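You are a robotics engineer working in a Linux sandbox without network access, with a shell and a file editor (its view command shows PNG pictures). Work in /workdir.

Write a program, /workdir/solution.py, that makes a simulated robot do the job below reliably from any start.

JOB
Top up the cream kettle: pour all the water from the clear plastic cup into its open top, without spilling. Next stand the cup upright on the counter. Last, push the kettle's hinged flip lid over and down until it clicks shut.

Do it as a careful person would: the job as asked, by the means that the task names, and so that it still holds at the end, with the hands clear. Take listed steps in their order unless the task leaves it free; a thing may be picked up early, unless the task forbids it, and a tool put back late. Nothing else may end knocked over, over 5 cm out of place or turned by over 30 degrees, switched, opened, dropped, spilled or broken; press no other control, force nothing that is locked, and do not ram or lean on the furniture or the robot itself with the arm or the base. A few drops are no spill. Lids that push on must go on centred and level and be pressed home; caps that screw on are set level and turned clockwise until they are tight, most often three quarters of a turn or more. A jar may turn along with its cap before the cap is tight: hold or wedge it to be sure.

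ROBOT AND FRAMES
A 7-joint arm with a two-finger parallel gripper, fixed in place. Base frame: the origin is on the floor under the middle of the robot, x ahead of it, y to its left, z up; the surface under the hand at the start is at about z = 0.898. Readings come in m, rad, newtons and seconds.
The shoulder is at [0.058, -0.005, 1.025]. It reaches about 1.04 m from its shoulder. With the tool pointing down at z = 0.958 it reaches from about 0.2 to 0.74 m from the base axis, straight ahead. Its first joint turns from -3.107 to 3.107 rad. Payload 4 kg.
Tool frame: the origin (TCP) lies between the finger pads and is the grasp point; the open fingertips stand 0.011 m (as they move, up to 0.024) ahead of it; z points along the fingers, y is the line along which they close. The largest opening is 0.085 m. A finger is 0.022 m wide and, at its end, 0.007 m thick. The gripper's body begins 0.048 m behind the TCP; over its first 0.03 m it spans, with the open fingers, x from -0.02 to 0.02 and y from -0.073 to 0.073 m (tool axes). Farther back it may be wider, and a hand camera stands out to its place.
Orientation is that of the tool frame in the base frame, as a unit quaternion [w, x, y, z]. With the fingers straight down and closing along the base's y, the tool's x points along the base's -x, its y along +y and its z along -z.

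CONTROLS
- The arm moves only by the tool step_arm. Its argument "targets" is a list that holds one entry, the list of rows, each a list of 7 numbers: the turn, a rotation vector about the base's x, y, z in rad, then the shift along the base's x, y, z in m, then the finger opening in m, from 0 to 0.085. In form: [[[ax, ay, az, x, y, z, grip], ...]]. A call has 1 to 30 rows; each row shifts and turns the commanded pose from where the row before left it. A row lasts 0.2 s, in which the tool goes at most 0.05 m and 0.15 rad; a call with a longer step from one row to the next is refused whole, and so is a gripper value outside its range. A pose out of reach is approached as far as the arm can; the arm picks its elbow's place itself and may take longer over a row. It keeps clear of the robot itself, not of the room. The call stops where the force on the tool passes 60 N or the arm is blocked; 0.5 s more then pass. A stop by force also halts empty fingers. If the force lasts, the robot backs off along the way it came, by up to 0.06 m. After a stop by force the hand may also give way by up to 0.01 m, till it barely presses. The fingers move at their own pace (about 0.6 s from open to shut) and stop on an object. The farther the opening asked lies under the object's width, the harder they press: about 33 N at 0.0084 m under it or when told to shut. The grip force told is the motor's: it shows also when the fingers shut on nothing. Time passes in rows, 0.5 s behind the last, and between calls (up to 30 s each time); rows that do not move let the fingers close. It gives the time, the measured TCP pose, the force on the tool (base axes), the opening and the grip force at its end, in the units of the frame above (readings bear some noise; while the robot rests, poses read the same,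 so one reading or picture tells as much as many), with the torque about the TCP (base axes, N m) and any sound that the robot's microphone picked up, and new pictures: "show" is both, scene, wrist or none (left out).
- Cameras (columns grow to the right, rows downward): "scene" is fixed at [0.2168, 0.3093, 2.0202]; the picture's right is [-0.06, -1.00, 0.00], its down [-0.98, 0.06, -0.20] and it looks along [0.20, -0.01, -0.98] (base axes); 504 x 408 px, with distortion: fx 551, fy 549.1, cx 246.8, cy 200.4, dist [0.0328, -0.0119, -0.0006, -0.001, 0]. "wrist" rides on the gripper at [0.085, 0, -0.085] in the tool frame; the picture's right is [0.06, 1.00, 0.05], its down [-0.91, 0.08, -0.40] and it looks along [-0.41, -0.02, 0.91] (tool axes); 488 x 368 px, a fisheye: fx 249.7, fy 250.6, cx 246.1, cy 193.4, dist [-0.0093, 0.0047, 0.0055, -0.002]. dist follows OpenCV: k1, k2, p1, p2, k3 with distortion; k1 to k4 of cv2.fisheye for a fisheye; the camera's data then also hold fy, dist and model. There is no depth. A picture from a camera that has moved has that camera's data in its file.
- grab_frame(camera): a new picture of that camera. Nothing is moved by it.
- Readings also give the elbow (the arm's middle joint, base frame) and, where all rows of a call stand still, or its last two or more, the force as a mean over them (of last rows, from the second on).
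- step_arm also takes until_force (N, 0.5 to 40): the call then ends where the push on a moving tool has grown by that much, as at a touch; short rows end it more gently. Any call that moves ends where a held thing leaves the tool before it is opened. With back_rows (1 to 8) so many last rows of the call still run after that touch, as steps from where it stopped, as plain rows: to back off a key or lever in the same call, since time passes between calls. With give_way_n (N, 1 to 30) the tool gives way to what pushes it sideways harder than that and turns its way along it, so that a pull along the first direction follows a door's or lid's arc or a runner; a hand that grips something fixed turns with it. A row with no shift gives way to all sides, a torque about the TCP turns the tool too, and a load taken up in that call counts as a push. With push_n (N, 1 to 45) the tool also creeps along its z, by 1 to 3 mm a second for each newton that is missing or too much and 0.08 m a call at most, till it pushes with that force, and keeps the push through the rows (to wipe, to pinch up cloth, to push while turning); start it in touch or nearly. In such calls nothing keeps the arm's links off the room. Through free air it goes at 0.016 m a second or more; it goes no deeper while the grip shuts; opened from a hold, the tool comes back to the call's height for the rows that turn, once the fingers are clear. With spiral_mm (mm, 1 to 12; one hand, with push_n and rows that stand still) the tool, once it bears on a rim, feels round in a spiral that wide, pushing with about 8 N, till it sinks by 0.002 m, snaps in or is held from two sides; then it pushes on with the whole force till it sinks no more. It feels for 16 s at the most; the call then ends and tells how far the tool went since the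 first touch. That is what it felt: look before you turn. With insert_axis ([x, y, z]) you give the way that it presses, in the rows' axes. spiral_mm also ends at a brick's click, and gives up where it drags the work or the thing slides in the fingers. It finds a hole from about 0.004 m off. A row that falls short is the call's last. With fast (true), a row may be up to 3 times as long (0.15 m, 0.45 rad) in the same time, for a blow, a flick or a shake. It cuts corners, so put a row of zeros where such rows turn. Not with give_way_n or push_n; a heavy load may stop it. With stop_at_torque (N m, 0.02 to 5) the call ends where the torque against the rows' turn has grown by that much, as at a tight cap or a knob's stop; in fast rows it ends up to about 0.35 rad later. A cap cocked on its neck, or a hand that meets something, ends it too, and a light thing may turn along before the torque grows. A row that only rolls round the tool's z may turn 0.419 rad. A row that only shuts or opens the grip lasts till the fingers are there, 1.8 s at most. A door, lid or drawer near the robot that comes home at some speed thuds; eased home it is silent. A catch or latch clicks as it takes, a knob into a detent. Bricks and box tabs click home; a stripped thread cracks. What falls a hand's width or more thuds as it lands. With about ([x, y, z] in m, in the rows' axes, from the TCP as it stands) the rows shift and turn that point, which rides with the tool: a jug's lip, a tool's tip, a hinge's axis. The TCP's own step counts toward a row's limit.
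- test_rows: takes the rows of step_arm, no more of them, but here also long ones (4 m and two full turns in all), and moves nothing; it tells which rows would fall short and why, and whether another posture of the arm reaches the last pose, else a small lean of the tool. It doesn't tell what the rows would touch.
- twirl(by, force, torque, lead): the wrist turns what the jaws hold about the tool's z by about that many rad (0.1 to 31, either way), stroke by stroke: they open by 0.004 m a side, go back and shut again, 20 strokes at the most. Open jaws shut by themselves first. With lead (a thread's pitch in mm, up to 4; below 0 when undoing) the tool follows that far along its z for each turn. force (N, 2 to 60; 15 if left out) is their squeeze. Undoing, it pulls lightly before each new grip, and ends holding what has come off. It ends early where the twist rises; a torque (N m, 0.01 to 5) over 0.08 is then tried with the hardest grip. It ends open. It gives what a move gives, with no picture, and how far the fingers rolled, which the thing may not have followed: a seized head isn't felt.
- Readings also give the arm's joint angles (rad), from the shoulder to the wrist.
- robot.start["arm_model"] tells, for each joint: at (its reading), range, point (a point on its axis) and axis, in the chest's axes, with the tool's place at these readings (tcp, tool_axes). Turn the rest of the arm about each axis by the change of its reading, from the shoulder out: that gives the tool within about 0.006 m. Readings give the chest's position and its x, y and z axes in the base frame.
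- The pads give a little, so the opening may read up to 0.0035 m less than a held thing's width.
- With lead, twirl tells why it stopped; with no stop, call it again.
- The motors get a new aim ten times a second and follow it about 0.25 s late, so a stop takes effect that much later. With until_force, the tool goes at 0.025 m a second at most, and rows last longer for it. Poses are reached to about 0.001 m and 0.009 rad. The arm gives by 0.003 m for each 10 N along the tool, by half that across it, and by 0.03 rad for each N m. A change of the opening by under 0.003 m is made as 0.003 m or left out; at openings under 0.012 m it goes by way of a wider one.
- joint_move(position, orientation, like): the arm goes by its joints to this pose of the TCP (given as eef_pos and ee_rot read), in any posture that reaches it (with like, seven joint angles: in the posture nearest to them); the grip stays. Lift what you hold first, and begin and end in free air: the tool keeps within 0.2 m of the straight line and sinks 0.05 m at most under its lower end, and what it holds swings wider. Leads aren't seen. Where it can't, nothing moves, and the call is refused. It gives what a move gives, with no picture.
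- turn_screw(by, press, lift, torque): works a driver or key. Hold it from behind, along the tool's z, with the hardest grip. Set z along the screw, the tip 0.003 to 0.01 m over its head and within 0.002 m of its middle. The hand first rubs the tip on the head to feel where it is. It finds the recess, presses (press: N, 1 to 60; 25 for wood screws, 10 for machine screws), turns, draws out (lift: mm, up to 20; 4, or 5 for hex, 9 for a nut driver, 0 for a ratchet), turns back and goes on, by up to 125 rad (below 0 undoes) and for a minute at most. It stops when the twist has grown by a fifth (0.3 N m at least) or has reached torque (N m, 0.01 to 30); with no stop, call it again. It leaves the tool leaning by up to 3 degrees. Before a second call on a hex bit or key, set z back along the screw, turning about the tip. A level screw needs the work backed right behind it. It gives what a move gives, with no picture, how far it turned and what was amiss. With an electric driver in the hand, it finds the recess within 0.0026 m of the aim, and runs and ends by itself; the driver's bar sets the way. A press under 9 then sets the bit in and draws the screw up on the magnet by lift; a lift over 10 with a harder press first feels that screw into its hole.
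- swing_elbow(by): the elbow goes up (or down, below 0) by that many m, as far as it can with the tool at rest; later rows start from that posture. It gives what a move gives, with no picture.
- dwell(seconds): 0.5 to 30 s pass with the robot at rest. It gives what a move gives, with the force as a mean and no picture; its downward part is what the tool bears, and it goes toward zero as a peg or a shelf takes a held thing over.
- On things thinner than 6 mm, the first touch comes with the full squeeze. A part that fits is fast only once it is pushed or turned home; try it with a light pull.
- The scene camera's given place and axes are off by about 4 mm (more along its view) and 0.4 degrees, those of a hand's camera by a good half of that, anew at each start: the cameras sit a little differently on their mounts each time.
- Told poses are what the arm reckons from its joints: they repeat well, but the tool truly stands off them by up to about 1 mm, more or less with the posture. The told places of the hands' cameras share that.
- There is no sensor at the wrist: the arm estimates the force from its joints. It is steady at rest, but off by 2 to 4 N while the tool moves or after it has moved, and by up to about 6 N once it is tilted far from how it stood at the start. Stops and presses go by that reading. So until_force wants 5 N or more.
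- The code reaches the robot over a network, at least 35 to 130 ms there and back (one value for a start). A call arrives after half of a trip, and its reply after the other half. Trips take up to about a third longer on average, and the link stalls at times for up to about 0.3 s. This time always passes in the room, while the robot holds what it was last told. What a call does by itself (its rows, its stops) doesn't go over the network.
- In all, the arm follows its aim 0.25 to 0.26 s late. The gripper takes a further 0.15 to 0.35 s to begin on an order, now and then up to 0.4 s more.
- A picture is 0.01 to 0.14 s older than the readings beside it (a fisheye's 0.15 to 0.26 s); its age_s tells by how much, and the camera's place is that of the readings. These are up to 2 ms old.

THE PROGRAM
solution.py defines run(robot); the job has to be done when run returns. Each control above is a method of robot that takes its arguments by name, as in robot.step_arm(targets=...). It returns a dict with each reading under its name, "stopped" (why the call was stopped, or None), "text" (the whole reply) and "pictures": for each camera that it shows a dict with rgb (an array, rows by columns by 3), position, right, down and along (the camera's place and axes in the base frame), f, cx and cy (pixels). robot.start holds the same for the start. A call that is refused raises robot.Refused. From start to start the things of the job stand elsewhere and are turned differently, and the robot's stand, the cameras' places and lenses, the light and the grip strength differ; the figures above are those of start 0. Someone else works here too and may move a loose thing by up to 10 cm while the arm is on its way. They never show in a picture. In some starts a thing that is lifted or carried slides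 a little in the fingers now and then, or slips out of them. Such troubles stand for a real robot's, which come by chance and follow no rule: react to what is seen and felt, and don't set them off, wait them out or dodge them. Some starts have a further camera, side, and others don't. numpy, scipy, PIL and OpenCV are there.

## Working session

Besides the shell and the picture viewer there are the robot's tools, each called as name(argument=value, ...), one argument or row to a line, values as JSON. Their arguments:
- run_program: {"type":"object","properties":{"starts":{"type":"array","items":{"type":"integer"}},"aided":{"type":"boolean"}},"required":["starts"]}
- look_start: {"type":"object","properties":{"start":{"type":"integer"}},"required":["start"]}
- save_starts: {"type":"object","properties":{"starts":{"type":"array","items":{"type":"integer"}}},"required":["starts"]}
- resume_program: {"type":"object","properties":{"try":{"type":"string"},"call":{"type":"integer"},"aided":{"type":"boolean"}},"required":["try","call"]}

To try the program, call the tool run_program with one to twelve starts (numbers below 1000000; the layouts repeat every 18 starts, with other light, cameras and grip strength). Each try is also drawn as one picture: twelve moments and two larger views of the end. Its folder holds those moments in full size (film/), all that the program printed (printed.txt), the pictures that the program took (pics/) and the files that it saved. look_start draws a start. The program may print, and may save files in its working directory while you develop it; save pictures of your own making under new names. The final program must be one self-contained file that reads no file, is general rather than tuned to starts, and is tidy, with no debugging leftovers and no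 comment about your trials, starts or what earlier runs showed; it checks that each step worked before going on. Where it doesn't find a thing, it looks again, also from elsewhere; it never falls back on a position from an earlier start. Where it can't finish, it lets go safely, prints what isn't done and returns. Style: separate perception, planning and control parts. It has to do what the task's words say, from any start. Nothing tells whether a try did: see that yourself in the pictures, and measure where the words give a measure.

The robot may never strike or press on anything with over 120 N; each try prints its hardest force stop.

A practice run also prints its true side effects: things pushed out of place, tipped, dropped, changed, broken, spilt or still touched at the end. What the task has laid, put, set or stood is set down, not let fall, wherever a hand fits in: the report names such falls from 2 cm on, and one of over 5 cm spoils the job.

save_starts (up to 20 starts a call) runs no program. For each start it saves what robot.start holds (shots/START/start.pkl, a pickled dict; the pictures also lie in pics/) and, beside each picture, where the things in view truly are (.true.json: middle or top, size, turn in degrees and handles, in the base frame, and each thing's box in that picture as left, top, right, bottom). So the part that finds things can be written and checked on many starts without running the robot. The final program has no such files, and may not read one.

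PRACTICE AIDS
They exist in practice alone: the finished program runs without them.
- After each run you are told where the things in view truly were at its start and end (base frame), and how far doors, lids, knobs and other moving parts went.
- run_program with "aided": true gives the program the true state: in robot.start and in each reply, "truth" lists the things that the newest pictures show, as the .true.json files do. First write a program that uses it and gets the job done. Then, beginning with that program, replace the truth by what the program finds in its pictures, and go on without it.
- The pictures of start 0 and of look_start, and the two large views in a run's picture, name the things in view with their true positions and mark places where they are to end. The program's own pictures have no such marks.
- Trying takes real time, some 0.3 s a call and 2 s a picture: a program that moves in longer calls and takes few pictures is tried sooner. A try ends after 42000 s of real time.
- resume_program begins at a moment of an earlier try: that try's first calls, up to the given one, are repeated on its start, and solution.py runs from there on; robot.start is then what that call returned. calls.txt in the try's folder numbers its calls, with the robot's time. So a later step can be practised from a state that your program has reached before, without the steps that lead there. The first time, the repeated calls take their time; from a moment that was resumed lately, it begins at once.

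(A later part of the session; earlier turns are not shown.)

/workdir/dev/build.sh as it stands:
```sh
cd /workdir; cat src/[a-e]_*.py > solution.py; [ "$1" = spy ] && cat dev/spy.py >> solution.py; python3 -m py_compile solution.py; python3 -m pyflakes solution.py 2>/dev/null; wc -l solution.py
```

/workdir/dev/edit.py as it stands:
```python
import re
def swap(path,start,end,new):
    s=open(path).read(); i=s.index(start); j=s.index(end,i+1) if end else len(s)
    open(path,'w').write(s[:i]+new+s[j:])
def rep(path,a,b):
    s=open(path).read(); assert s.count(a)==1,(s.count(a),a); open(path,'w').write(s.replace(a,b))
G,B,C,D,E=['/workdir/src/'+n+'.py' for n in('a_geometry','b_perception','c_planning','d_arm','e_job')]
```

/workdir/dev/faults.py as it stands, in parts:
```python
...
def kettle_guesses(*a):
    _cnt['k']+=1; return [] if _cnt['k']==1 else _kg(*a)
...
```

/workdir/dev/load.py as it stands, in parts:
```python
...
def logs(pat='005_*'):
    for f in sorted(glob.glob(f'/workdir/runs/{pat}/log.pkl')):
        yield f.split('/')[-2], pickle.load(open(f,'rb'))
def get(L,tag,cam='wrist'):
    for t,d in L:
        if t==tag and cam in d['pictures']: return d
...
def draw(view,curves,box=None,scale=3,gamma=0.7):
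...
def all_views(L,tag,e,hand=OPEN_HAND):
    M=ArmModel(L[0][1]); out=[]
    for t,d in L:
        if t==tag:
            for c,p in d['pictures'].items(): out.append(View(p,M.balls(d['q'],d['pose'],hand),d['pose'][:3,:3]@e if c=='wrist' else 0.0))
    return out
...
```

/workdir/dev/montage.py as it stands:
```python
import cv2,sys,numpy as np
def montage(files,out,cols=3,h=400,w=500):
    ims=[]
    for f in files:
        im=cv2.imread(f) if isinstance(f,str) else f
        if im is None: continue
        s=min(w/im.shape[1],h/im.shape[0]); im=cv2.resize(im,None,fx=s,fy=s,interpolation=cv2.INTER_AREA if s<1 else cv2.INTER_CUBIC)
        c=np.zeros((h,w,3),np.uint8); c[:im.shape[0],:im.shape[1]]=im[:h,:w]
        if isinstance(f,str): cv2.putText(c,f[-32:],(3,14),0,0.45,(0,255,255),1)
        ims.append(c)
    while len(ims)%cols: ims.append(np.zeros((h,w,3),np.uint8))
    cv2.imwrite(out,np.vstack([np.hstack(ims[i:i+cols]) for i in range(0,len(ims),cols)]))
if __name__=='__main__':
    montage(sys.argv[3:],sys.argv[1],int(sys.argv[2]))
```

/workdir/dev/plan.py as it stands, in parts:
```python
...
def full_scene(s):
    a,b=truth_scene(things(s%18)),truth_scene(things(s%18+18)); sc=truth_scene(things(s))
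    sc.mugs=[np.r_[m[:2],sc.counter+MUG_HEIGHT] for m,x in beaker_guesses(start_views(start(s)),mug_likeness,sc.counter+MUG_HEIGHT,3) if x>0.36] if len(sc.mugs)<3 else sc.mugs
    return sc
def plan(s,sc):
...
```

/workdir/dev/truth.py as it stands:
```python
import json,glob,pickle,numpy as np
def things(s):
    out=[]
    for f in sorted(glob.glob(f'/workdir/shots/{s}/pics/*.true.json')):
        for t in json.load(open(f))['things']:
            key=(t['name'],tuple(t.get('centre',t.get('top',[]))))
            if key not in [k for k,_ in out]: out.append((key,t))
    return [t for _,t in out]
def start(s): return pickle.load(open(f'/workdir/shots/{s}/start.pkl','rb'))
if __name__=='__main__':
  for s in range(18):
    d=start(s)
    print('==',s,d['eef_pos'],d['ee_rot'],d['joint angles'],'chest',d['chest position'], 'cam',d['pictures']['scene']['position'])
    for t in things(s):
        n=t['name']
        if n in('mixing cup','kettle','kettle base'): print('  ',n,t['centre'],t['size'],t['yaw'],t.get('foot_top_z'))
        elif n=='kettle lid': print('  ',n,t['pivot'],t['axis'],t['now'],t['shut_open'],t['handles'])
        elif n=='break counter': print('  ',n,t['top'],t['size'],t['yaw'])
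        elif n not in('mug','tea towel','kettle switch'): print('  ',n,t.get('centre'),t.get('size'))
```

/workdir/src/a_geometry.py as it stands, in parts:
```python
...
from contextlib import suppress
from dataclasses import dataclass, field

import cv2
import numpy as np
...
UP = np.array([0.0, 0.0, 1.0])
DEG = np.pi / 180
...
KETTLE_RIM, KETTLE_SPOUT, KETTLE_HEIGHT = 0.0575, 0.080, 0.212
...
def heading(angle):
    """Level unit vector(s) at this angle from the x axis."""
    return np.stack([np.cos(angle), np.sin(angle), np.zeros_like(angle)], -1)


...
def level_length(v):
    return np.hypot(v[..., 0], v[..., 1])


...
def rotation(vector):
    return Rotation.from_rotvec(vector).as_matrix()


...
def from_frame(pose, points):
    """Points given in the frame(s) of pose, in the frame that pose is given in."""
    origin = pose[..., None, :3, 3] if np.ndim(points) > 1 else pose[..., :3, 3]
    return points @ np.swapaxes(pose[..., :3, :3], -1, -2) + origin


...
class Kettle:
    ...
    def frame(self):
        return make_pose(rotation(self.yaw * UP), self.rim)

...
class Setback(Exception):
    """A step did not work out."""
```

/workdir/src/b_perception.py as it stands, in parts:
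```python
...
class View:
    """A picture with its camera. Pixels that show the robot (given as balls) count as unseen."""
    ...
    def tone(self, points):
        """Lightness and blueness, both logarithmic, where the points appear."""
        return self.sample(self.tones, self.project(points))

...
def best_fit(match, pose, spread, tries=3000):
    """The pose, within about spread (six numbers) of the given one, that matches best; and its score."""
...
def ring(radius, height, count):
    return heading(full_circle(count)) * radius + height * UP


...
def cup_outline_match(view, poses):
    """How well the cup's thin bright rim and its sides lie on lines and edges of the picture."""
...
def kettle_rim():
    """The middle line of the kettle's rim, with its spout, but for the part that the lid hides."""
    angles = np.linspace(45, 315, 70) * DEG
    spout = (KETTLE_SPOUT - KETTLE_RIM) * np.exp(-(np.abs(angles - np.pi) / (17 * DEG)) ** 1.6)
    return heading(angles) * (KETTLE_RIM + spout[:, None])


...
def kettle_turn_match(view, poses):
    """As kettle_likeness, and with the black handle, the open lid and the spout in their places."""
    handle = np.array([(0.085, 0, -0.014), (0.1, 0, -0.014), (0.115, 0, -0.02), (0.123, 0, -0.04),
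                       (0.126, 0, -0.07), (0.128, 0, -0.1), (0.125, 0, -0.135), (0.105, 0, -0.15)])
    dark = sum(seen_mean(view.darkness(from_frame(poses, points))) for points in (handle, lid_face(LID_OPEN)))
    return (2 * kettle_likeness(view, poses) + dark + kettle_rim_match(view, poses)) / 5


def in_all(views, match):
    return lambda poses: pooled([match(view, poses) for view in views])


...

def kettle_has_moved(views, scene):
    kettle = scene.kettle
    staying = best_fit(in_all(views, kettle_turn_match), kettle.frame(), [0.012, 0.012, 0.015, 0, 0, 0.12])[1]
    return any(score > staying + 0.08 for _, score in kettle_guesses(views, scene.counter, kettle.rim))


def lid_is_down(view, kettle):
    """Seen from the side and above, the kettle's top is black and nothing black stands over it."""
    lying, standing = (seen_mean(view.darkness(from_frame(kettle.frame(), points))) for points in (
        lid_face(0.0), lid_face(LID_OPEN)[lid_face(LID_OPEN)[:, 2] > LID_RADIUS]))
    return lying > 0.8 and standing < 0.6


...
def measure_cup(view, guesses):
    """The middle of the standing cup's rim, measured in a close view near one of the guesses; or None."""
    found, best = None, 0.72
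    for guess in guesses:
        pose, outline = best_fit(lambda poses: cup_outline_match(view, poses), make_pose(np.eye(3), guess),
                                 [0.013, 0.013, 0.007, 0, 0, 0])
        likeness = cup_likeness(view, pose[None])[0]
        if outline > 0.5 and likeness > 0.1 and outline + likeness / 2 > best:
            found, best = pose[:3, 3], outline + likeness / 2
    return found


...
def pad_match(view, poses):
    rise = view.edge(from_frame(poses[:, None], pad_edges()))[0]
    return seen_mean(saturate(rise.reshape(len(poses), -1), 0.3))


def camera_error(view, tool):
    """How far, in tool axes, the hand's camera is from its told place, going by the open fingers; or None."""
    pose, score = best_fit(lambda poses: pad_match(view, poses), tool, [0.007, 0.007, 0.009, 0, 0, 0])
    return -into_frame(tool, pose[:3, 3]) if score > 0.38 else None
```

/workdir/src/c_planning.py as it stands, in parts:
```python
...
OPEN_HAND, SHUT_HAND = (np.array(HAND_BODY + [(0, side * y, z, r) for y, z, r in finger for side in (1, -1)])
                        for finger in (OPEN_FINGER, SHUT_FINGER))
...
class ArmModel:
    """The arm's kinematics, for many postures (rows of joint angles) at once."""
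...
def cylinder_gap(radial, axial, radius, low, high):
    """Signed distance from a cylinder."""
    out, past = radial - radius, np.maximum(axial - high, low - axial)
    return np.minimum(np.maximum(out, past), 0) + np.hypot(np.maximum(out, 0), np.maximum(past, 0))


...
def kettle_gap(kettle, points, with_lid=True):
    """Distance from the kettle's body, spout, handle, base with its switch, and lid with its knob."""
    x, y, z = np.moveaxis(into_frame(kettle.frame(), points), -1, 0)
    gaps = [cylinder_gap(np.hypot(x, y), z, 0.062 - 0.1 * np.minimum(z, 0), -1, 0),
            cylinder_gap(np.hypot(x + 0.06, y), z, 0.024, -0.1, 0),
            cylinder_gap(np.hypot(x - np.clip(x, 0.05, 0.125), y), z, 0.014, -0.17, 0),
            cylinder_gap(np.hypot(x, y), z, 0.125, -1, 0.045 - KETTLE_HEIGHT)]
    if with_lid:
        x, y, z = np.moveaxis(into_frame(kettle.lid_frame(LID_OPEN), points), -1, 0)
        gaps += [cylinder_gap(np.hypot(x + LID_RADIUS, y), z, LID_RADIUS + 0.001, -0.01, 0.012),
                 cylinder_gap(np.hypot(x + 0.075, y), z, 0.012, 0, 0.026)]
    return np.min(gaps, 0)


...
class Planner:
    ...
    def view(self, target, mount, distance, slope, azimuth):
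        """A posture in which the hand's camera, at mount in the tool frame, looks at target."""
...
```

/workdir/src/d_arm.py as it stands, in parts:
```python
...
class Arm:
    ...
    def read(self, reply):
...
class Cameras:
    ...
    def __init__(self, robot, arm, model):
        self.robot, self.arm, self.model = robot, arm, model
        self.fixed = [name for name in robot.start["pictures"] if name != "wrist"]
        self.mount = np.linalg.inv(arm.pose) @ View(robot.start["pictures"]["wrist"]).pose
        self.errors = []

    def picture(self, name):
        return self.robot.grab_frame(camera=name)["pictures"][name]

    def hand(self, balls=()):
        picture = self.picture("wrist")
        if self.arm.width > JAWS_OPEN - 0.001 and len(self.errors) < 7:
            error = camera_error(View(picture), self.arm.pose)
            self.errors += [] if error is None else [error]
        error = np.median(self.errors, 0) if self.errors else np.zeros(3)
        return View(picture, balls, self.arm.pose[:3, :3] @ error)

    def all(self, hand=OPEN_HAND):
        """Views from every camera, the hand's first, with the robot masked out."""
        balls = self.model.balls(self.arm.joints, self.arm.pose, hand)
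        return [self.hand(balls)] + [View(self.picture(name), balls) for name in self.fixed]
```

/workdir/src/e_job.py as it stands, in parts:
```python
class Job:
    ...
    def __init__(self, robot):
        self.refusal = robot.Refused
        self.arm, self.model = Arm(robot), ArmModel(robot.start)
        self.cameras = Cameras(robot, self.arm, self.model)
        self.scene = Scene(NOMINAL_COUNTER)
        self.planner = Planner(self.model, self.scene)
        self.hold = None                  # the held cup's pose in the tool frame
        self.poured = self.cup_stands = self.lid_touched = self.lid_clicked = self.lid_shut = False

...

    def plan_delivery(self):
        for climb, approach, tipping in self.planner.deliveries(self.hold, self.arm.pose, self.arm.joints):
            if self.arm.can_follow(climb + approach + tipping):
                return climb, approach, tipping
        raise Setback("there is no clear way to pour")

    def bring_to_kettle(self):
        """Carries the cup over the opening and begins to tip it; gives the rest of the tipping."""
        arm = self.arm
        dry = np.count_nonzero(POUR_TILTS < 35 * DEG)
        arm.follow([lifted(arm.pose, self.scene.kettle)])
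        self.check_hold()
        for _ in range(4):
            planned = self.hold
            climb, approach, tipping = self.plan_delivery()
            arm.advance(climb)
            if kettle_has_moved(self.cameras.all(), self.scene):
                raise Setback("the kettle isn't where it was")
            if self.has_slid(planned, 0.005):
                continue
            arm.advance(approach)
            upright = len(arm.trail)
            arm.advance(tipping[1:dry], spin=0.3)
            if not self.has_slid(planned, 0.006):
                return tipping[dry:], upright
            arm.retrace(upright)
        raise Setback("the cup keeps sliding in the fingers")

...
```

run_program(
  starts=[4,15,7],
  aided=true,
)

```text
start 4: the program ran to its end; ended at 386 s after 224 calls; force stops 0; side effects: none; picture: runs/010_start4/film.png
truly, at the start (base frame, m): mixing cup middle [0.339, 0.234, 0.95], turned -107.0 degrees; kettle middle [0.588, 0.326, 1.014], turned -95.0 degrees; break counter top [0.52, -0.233, 0.9], turned -96.0 degrees; kettle lid middle [0.587, 0.304, 1.173], turned to 81.8 degrees (shut 0.0, open 82.0); mug middle [0.404, 0.058, 0.948], turned -71.0 degrees; mug middle [0.35, -0.123, 0.948], turned -127.0 degrees; mug middle [0.466, -0.312, 0.948], turned -112.0 degrees; kettle switch middle [0.49, 0.31, 0.938], turned to 0.0 degrees (shut 0.0, open 14.0); tea towel middle [0.673, -0.107, 0.903], its own corners [[0.605, -0.023, 0.901], [0.604, -0.03, 0.903], [0.608, -0.029, 0.904], [0.612, -0.027, 0.907]], 27% lying open
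truly, at the end (base frame, m): mixing cup middle [0.341, 0.233, 0.95], turned -110.0 degrees; kettle middle [0.588, 0.326, 1.014], turned -95.0 degrees; break counter top [0.52, -0.233, 0.9], turned -96.0 degrees; kettle lid middle [0.591, 0.354, 1.115], turned to -0.0 degrees (shut 0.0, open 82.0); kettle switch middle [0.49, 0.31, 0.938], turned to 0.0 degrees (shut 0.0, open 14.0); kettle base middle [0.592, 0.362, 0.912], turned -94.0 degrees; mug middle [0.404, 0.058, 0.948], turned -71.0 degrees
truly, parts that move: kettle lid turns from 0 (shut) to 82 (open) degrees: 81.8 at the start, -0 to 81.8 on the way, -0 at the end; kettle switch turns from 0 (shut) to 14 (open) degrees: 0 at the start, 0 to 0 on the way, 0 at the end; spare glove drawer slides from 0 (shut) to 376 (open) mm: 0 at the start, 0 to 0 on the way, 0 at the end
Setback: the cup isn't where it was
Setback: the kettle isn't where it was
Setback: the lid is down, but no click was heard
undone []

start 15: the program ran to its end; ended at 377 s after 228 calls; force stops 0; side effects: none; picture: runs/010_start15/film.png
truly, at the start (base frame, m): mixing cup middle [0.118, 0.527, 0.942], turned 104.0 degrees; kettle middle [0.295, 0.63, 1.006], turned -57.0 degrees; break counter top [0.641, 0.173, 0.892], turned -52.0 degrees; kettle lid middle [0.308, 0.612, 1.164], turned to 82.0 degrees (shut 0.0, open 82.0); mug middle [0.468, 0.209, 0.939], turned -12.0 degrees; mug middle [0.608, 0.206, 0.939], turned -99.0 degrees; mug middle [0.433, 0.4, 0.939], turned -50.0 degrees; tea towel middle [0.813, 0.181, 0.895], its own corners [[0.705, 0.185, 0.893], [0.709, 0.18, 0.895], [0.711, 0.183, 0.896], [0.712, 0.188, 0.898]], 27% lying open; tea towel middle [0.664, 0.37,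 0.895], its own corners [[0.557, 0.383, 0.893], [0.56, 0.377, 0.895], [0.563, 0.38, 0.896], [0.564, 0.385, 0.898]], 27% lying open
truly, at the end (base frame, m): mixing cup middle [0.123, 0.527, 0.942], turned 96.0 degrees; kettle middle [0.295, 0.63, 1.006], turned -57.0 degrees; kettle lid middle [0.28, 0.653, 1.107], turned to -0.0 degrees (shut 0.0, open 82.0); kettle switch middle [0.228, 0.557, 0.93], turned to 0.0 degrees (shut 0.0, open 14.0); kettle base middle [0.28, 0.658, 0.903], turned -55.0 degrees; mug middle [0.433, 0.4, 0.939], turned -50.0 degrees
truly, parts that move: kettle lid turns from 0 (shut) to 82 (open) degrees: 82 at the start, -0 to 82 on the way, -0 at the end; kettle switch turns from 0 (shut) to 14 (open) degrees: 0 at the start, 0 to 0 on the way, 0 at the end
Setback: there is no clear way to take the cup
Setback: the kettle isn't where it was
Setback: the kettle isn't where it was
Setback: the lid is down, but no click was heard
undone []

start 7: the program ran to its end; ended at 365 s after 223 calls; force stops 0; side effects: none; picture: runs/010_start7/film.png
truly, at the start (base frame, m): mixing cup middle [0.347, 0.172, 0.954], turned -18.0 degrees; kettle middle [0.56, 0.372, 1.017], turned -100.0 degrees; break counter top [0.579, -0.197, 0.904], turned -88.0 degrees; kettle lid middle [0.556, 0.35, 1.176], turned to 82.0 degrees (shut 0.0, open 82.0); mug middle [0.467, 0.006, 0.951], turned -135.0 degrees; mug middle [0.444, -0.152, 0.951], turned -133.0 degrees; kettle switch middle [0.46, 0.366, 0.942], turned to 0.0 degrees (shut 0.0, open 14.0); tea towel middle [0.713, -0.051, 0.906], its own corners [[0.634, 0.022, 0.904], [0.634, 0.016, 0.906], [0.638, 0.017, 0.908], [0.642, 0.02, 0.91]], 27% lying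 open; mug middle [0.49, -0.378, 0.951], turned -47.0 degrees
truly, at the end (base frame, m): mixing cup middle [0.346, 0.172, 0.954], turned -30.0 degrees; kettle middle [0.56, 0.372, 1.017], turned -100.0 degrees; break counter top [0.579, -0.197, 0.904], turned -88.0 degrees; kettle lid middle [0.565, 0.4, 1.118], turned to -0.0 degrees (shut 0.0, open 82.0); kettle switch middle [0.46, 0.366, 0.942], turned to 0.0 degrees (shut 0.0, open 14.0); kettle base middle [0.565, 0.405, 0.915], turned -84.0 degrees; mug middle [0.467, 0.006, 0.951], turned -135.0 degrees
truly, parts that move: kettle lid turns from 0 (shut) to 82 (open) degrees: 82 at the start, -0 to 82 on the way, -0 at the end; kettle switch turns from 0 (shut) to 14 (open) degrees: 0 at the start, 0 to 0 on the way, 0 at the end; spare glove drawer slides from 0 (shut) to 376 (open) mm: 0 at the start, 0 to 0 on the way, 0 at the end
Setback: the cup isn't where it was
Setback: the kettle isn't where it was
Setback: the lid is down, but no click was heard
undone []
```

```bash
cd /workdir/dev && cat > t.py <<'EOF'
from load import *
ims=[]
for n,L in list(logs('00[679]*'))+list(logs('01*')):
    for tag in sorted({t for t,d in L if t.startswith('bring') and 'scene' in d['pictures']}):
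        d=get(L,tag); k=Kettle(*d['kettle']); V=all_views(L,tag,np.median(d['errors'],0))
        st=best_fit(in_all(V, kettle_turn_match), k.frame(), [0.012, 0.012, 0.015, 0, 0, 0.12])
        G=kettle_guesses(V,k.rim[2]-KETTLE_HEIGHT,k.rim)
        print(n,tag[-1],'stay %.2f'%st[1],np.array([kettle_turn_match(v,st[0][None])[0] for v in V]),' '.join('%.2f/%.0f'%(s,1000*level_length(p[:3,3]-k.rim)) for p,s in G))
        if n=='010_start15': ims+=[draw(v,[(from_frame(k.frame(),kettle_rim()),(0,255,0))]+[(from_frame(p,kettle_rim()),(0,0,255)) for p,s in G[:1]],None,1) for v in V]
montage(ims[0::2]+ims[1::2],'/workdir/dev/z.png',3,270,350)
EOF
python3 t.py
```

```text
006_start15 1 stay 0.56 [ nan 0.73] 0.56/10 0.50/24 0.46/63 0.41/123
006_start4 1 stay 0.39 [0.09 0.8 ] 0.42/54
006_start6 1 stay 0.47 [0.1  0.71 0.74] 0.47/5 0.45/58
006_start7 1 stay 0.50 [ nan 0.43 0.72] 0.50/7 0.42/28
007_start11 1 stay 0.62 [ nan 0.7  0.72] 0.62/6 0.43/56
007_start12 1 stay 0.65 [ nan 0.79 0.7 ] 0.65/5
007_start14 1 stay 0.43 [0.18 0.82] 0.44/22
007_start16 1 stay 0.52 [0.39 0.8 ] 0.52/5 0.42/91 0.40/106
007_start17 1 stay 0.62 [ nan 0.76 0.66] 0.62/14 0.51/18
007_start9 1 stay 0.65 [ nan 0.7  0.79] 0.65/5 0.45/52 0.40/80
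009_start17 1 stay 0.58 [ nan 0.68 0.66] 0.58/13 0.43/26
009_start9 1 stay 0.65 [ nan 0.7  0.79] 0.65/4 0.46/51
010_start15 1 stay 0.26 [ nan 0.34] 0.51/60 0.46/64 0.43/84 0.43/81
010_start15 3 stay 0.56 [ nan 0.73] 0.56/11 0.49/31 0.42/126
010_start15 6 stay 0.09 [0.11  nan] 0.48/69 0.47/109 0.43/127 0.42/152
010_start15 8 stay 0.56 [ nan 0.73] 0.56/8 0.49/30 0.42/115
010_start4 1 stay 0.20 [0.01 0.46] 0.57/56 0.44/85
010_start4 3 stay 0.38 [0.07 0.8 ] 0.41/63
010_start7 1 stay 0.25 [ nan  nan 0.33] 0.59/51 0.44/14
010_start7 3 stay 0.53 [ nan 0.51 0.71] 0.53/7 0.44/28
```

View /workdir/dev/z.png

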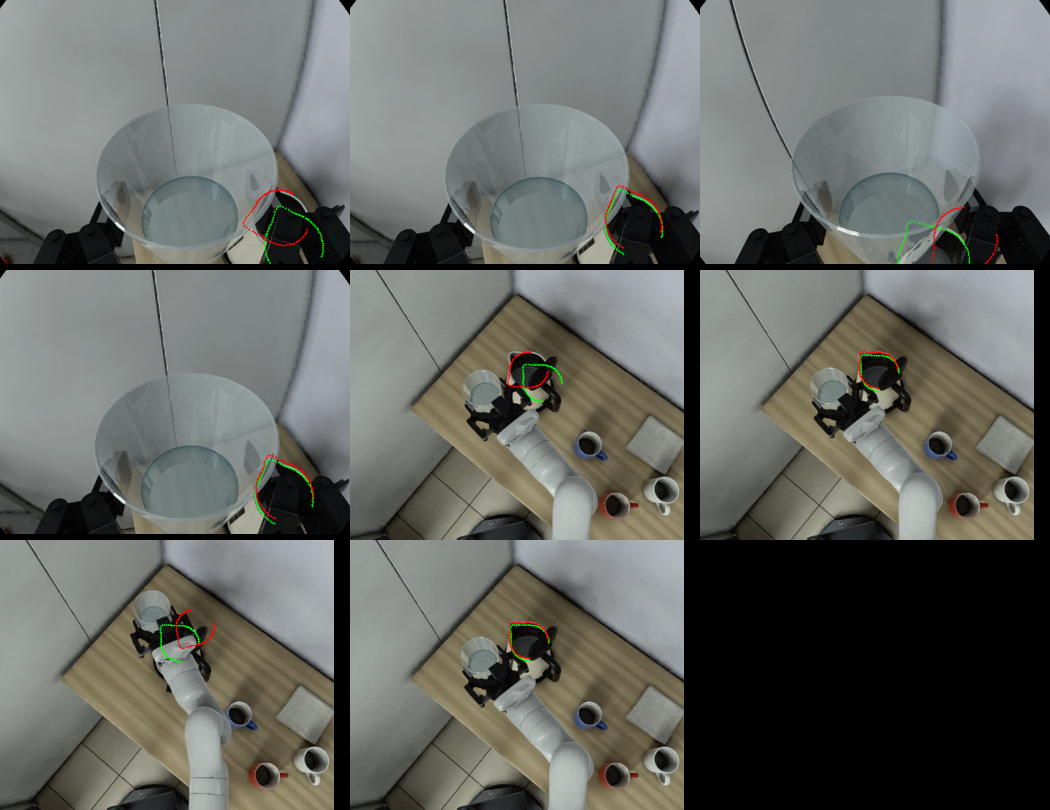

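```bash
cd /workdir && cat > dev/e.py <<'EOF'
from edit import *
swap(B,'def kettle_has_moved','def lid_is_down','''def kettle_has_moved(views, scene):
    """Whether the views that show the kettle's place all miss it there, and show it somewhere near."""
    kettle = scene.kettle
    views = [view for view in views if np.isfinite(view.tone(kettle.rim + ring(0.03, 0, 6))).all()]
    if not views or any(best_fit(partial(kettle_turn_match, view), kettle.frame(),
                                 [0.012, 0.012, 0.015, 0, 0, 0.12])[1] > 0.55 for view in views):
        return False
    return any(score > 0.47 and level_length(pose[:3, 3] - kettle.rim) > 0.025
               for pose, score in kettle_guesses(views, scene.counter, kettle.rim)[:1])


''')
rep(G,'from dataclasses import dataclass, field\n','from dataclasses import dataclass, field\nfrom functools import partial\n')
s=open(B).read().replace('lambda poses: cup_outline_match(view, poses)','partial(cup_outline_match, view)').replace('lambda poses: pad_match(view, poses)','partial(pad_match, view)'); open(B,'w').write(s)
rep(D,'''    def all(self, hand=OPEN_HAND):
        """Views from every camera, the hand's first, with the robot masked out."""
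        balls = self.model.balls(self.arm.joints, self.arm.pose, hand)
        return [self.hand(balls)] + [View(self.picture(name), balls) for name in self.fixed]
''','''    def robot_balls(self):
        return self.model.balls(self.arm.joints, self.arm.pose, OPEN_HAND if self.arm.opening else SHUT_HAND)

    def fixed(self):
        return [View(self.picture(name), self.robot_balls()) for name in self.robot.start["pictures"] if name != "wrist"]

    def all(self):
        """Views from every camera, the hand's first, with the robot masked out."""
        return [self.hand(self.robot_balls()), *self.fixed()]
''')
rep(D,'''        self.fixed = [name for name in robot.start["pictures"] if name != "wrist"]\n''','')
rep(E,'''        for _ in range(4):
            planned''','''        for repeat in range(5):
            planned''')
rep(E,'''            if kettle_has_moved(self.cameras.all(), self.scene):
                raise Setback("the kettle isn't where it was")
''','''            if not repeat:
                self.check_kettle()
''')
rep(E,'    def plan_delivery','''    def check_kettle(self):
        """Checks the kettle's place from afar, unless a close look has already overruled such a doubt."""
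        rim = self.scene.kettle.rim
        overruled = self.doubted_place is not None and level_length(rim - self.doubted_place) < 0.01
        if not overruled and kettle_has_moved(self.cameras.fixed(), self.scene):
            self.doubted_place = rim
            raise Setback("the kettle doesn't seem to be where it was")

    def plan_delivery''')
rep(E,'        self.poured = self.cup_stands','        self.doubted_place = None\n        self.poured = self.cup_stands')
rep(C,'''            cylinder_gap(np.hypot(x, y), z, 0.125, -1, 0.045 - KETTLE_HEIGHT)]''','''            cylinder_gap(np.hypot(x, y), z, 0.096, -1, 0.03 - KETTLE_HEIGHT),
            cylinder_gap(np.hypot(x - 0.052, y + 0.094), z, 0.022, -1, 0.05 - KETTLE_HEIGHT)]''')
EOF
cd dev && python3 e.py && cat > stress.py <<'EOF'
from plan import *
part=int(sys.argv[1]); R=np.random.default_rng(part)
for s in range(part,18,2):
    sc=full_scene(s); c0=sc.cup; ct=[t for t in things(s) if t['name']=='break counter'][0]; n=0
    while n<4:
        c=c0+heading(R.uniform(0,7))*R.uniform(0.05,0.1)
        loc=(c-ct['top'])@rotation(UP*ct['yaw']*DEG)
        if (np.abs(loc[:2])>np.array(ct['size'][:2])/2-0.045).any() or level_length(c-sc.kettle.rim)<0.15 or min(level_length(c-m) for m in sc.mugs)<0.12: continue
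        sc.cup=c; n+=1
        try: r=plan(s,sc); print('ok',s,r)
        except Setback as e: print('FAIL',s,np.round(c,3).tolist(),'r %.2f k %.2f m %.2f'%(level_length(c-ArmModel(start(s)).shoulder),level_length(c-sc.kettle.rim),min(level_length(c-m) for m in sc.mugs)),e)
EOF
export OMP_NUM_THREADS=1; python3 stress.py 0 > s0.txt 2>&1 & python3 stress.py 1 > s1.txt 2>&1; wait; cat s0.txt s1.txt | grep -c ^ok; cat s0.txt s1.txt | grep -v ^ok; cat s0.txt s1.txt | grep ^ok | awk '$6>10 || $8<5' | cut -c1-100
```

```text
0
Traceback (most recent call last):
  File "/workdir/dev/stress.py", line 10, in <module>
    try: r=plan(s,sc); print('ok',s,r)
           ~~~~^^^^^^
  File "/workdir/dev/plan.py", line 10, in plan
    az,dip,q=P.grasp(q0); P.joint_route(q0,q,OPEN_HAND); g=grasp_pose(sc.cup,az,dip)
                          ~~~~~~~~~~~~~^^^^^^^^^^^^^^^^
TypeError: Planner.joint_route() missing 1 required positional argument: 'stride'
Traceback (most recent call last):
  File "/workdir/dev/stress.py", line 10, in <module>
    try: r=plan(s,sc); print('ok',s,r)
           ~~~~^^^^^^
  File "/workdir/dev/plan.py", line 10, in plan
    az,dip,q=P.grasp(q0); P.joint_route(q0,q,OPEN_HAND); g=grasp_pose(sc.cup,az,dip)
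                          ~~~~~~~~~~~~~^^^^^^^^^^^^^^^^
TypeError: Planner.joint_route() missing 1 required positional argument: 'stride'
```

```bash
cd /workdir/dev && sed -i 's/P.joint_route(q0,q,OPEN_HAND)/P.joint_route(q0,q,OPEN_HAND,0.9)/' plan.py && cat > stress.sh <<'EOF'
export OMP_NUM_THREADS=1; python3 stress.py 0 > s0.txt 2>&1 & python3 stress.py 1 > s1.txt 2>&1; wait; cat s0.txt s1.txt | grep -c ^ok; cat s0.txt s1.txt | grep -v ^ok; cat s0.txt s1.txt | grep ^ok | awk '$6>17 || $8<5' | cut -c1-100
EOF
bash stress.sh
```

```text
72
ok 3 az 100 dip 25 n 9 swing -45 paz 75 lip [-18.0,-6.0,83.0] st 0.35 0.65 4.1s
ok 3 az 100 dip 25 n 10 swing -45 paz 75 lip [-18.0,-6.0,83.0] st 0.34 0.65 4.1s
```

```bash
cd /workdir/dev && sh build.sh spy
```

```text
1322 solution.py
```

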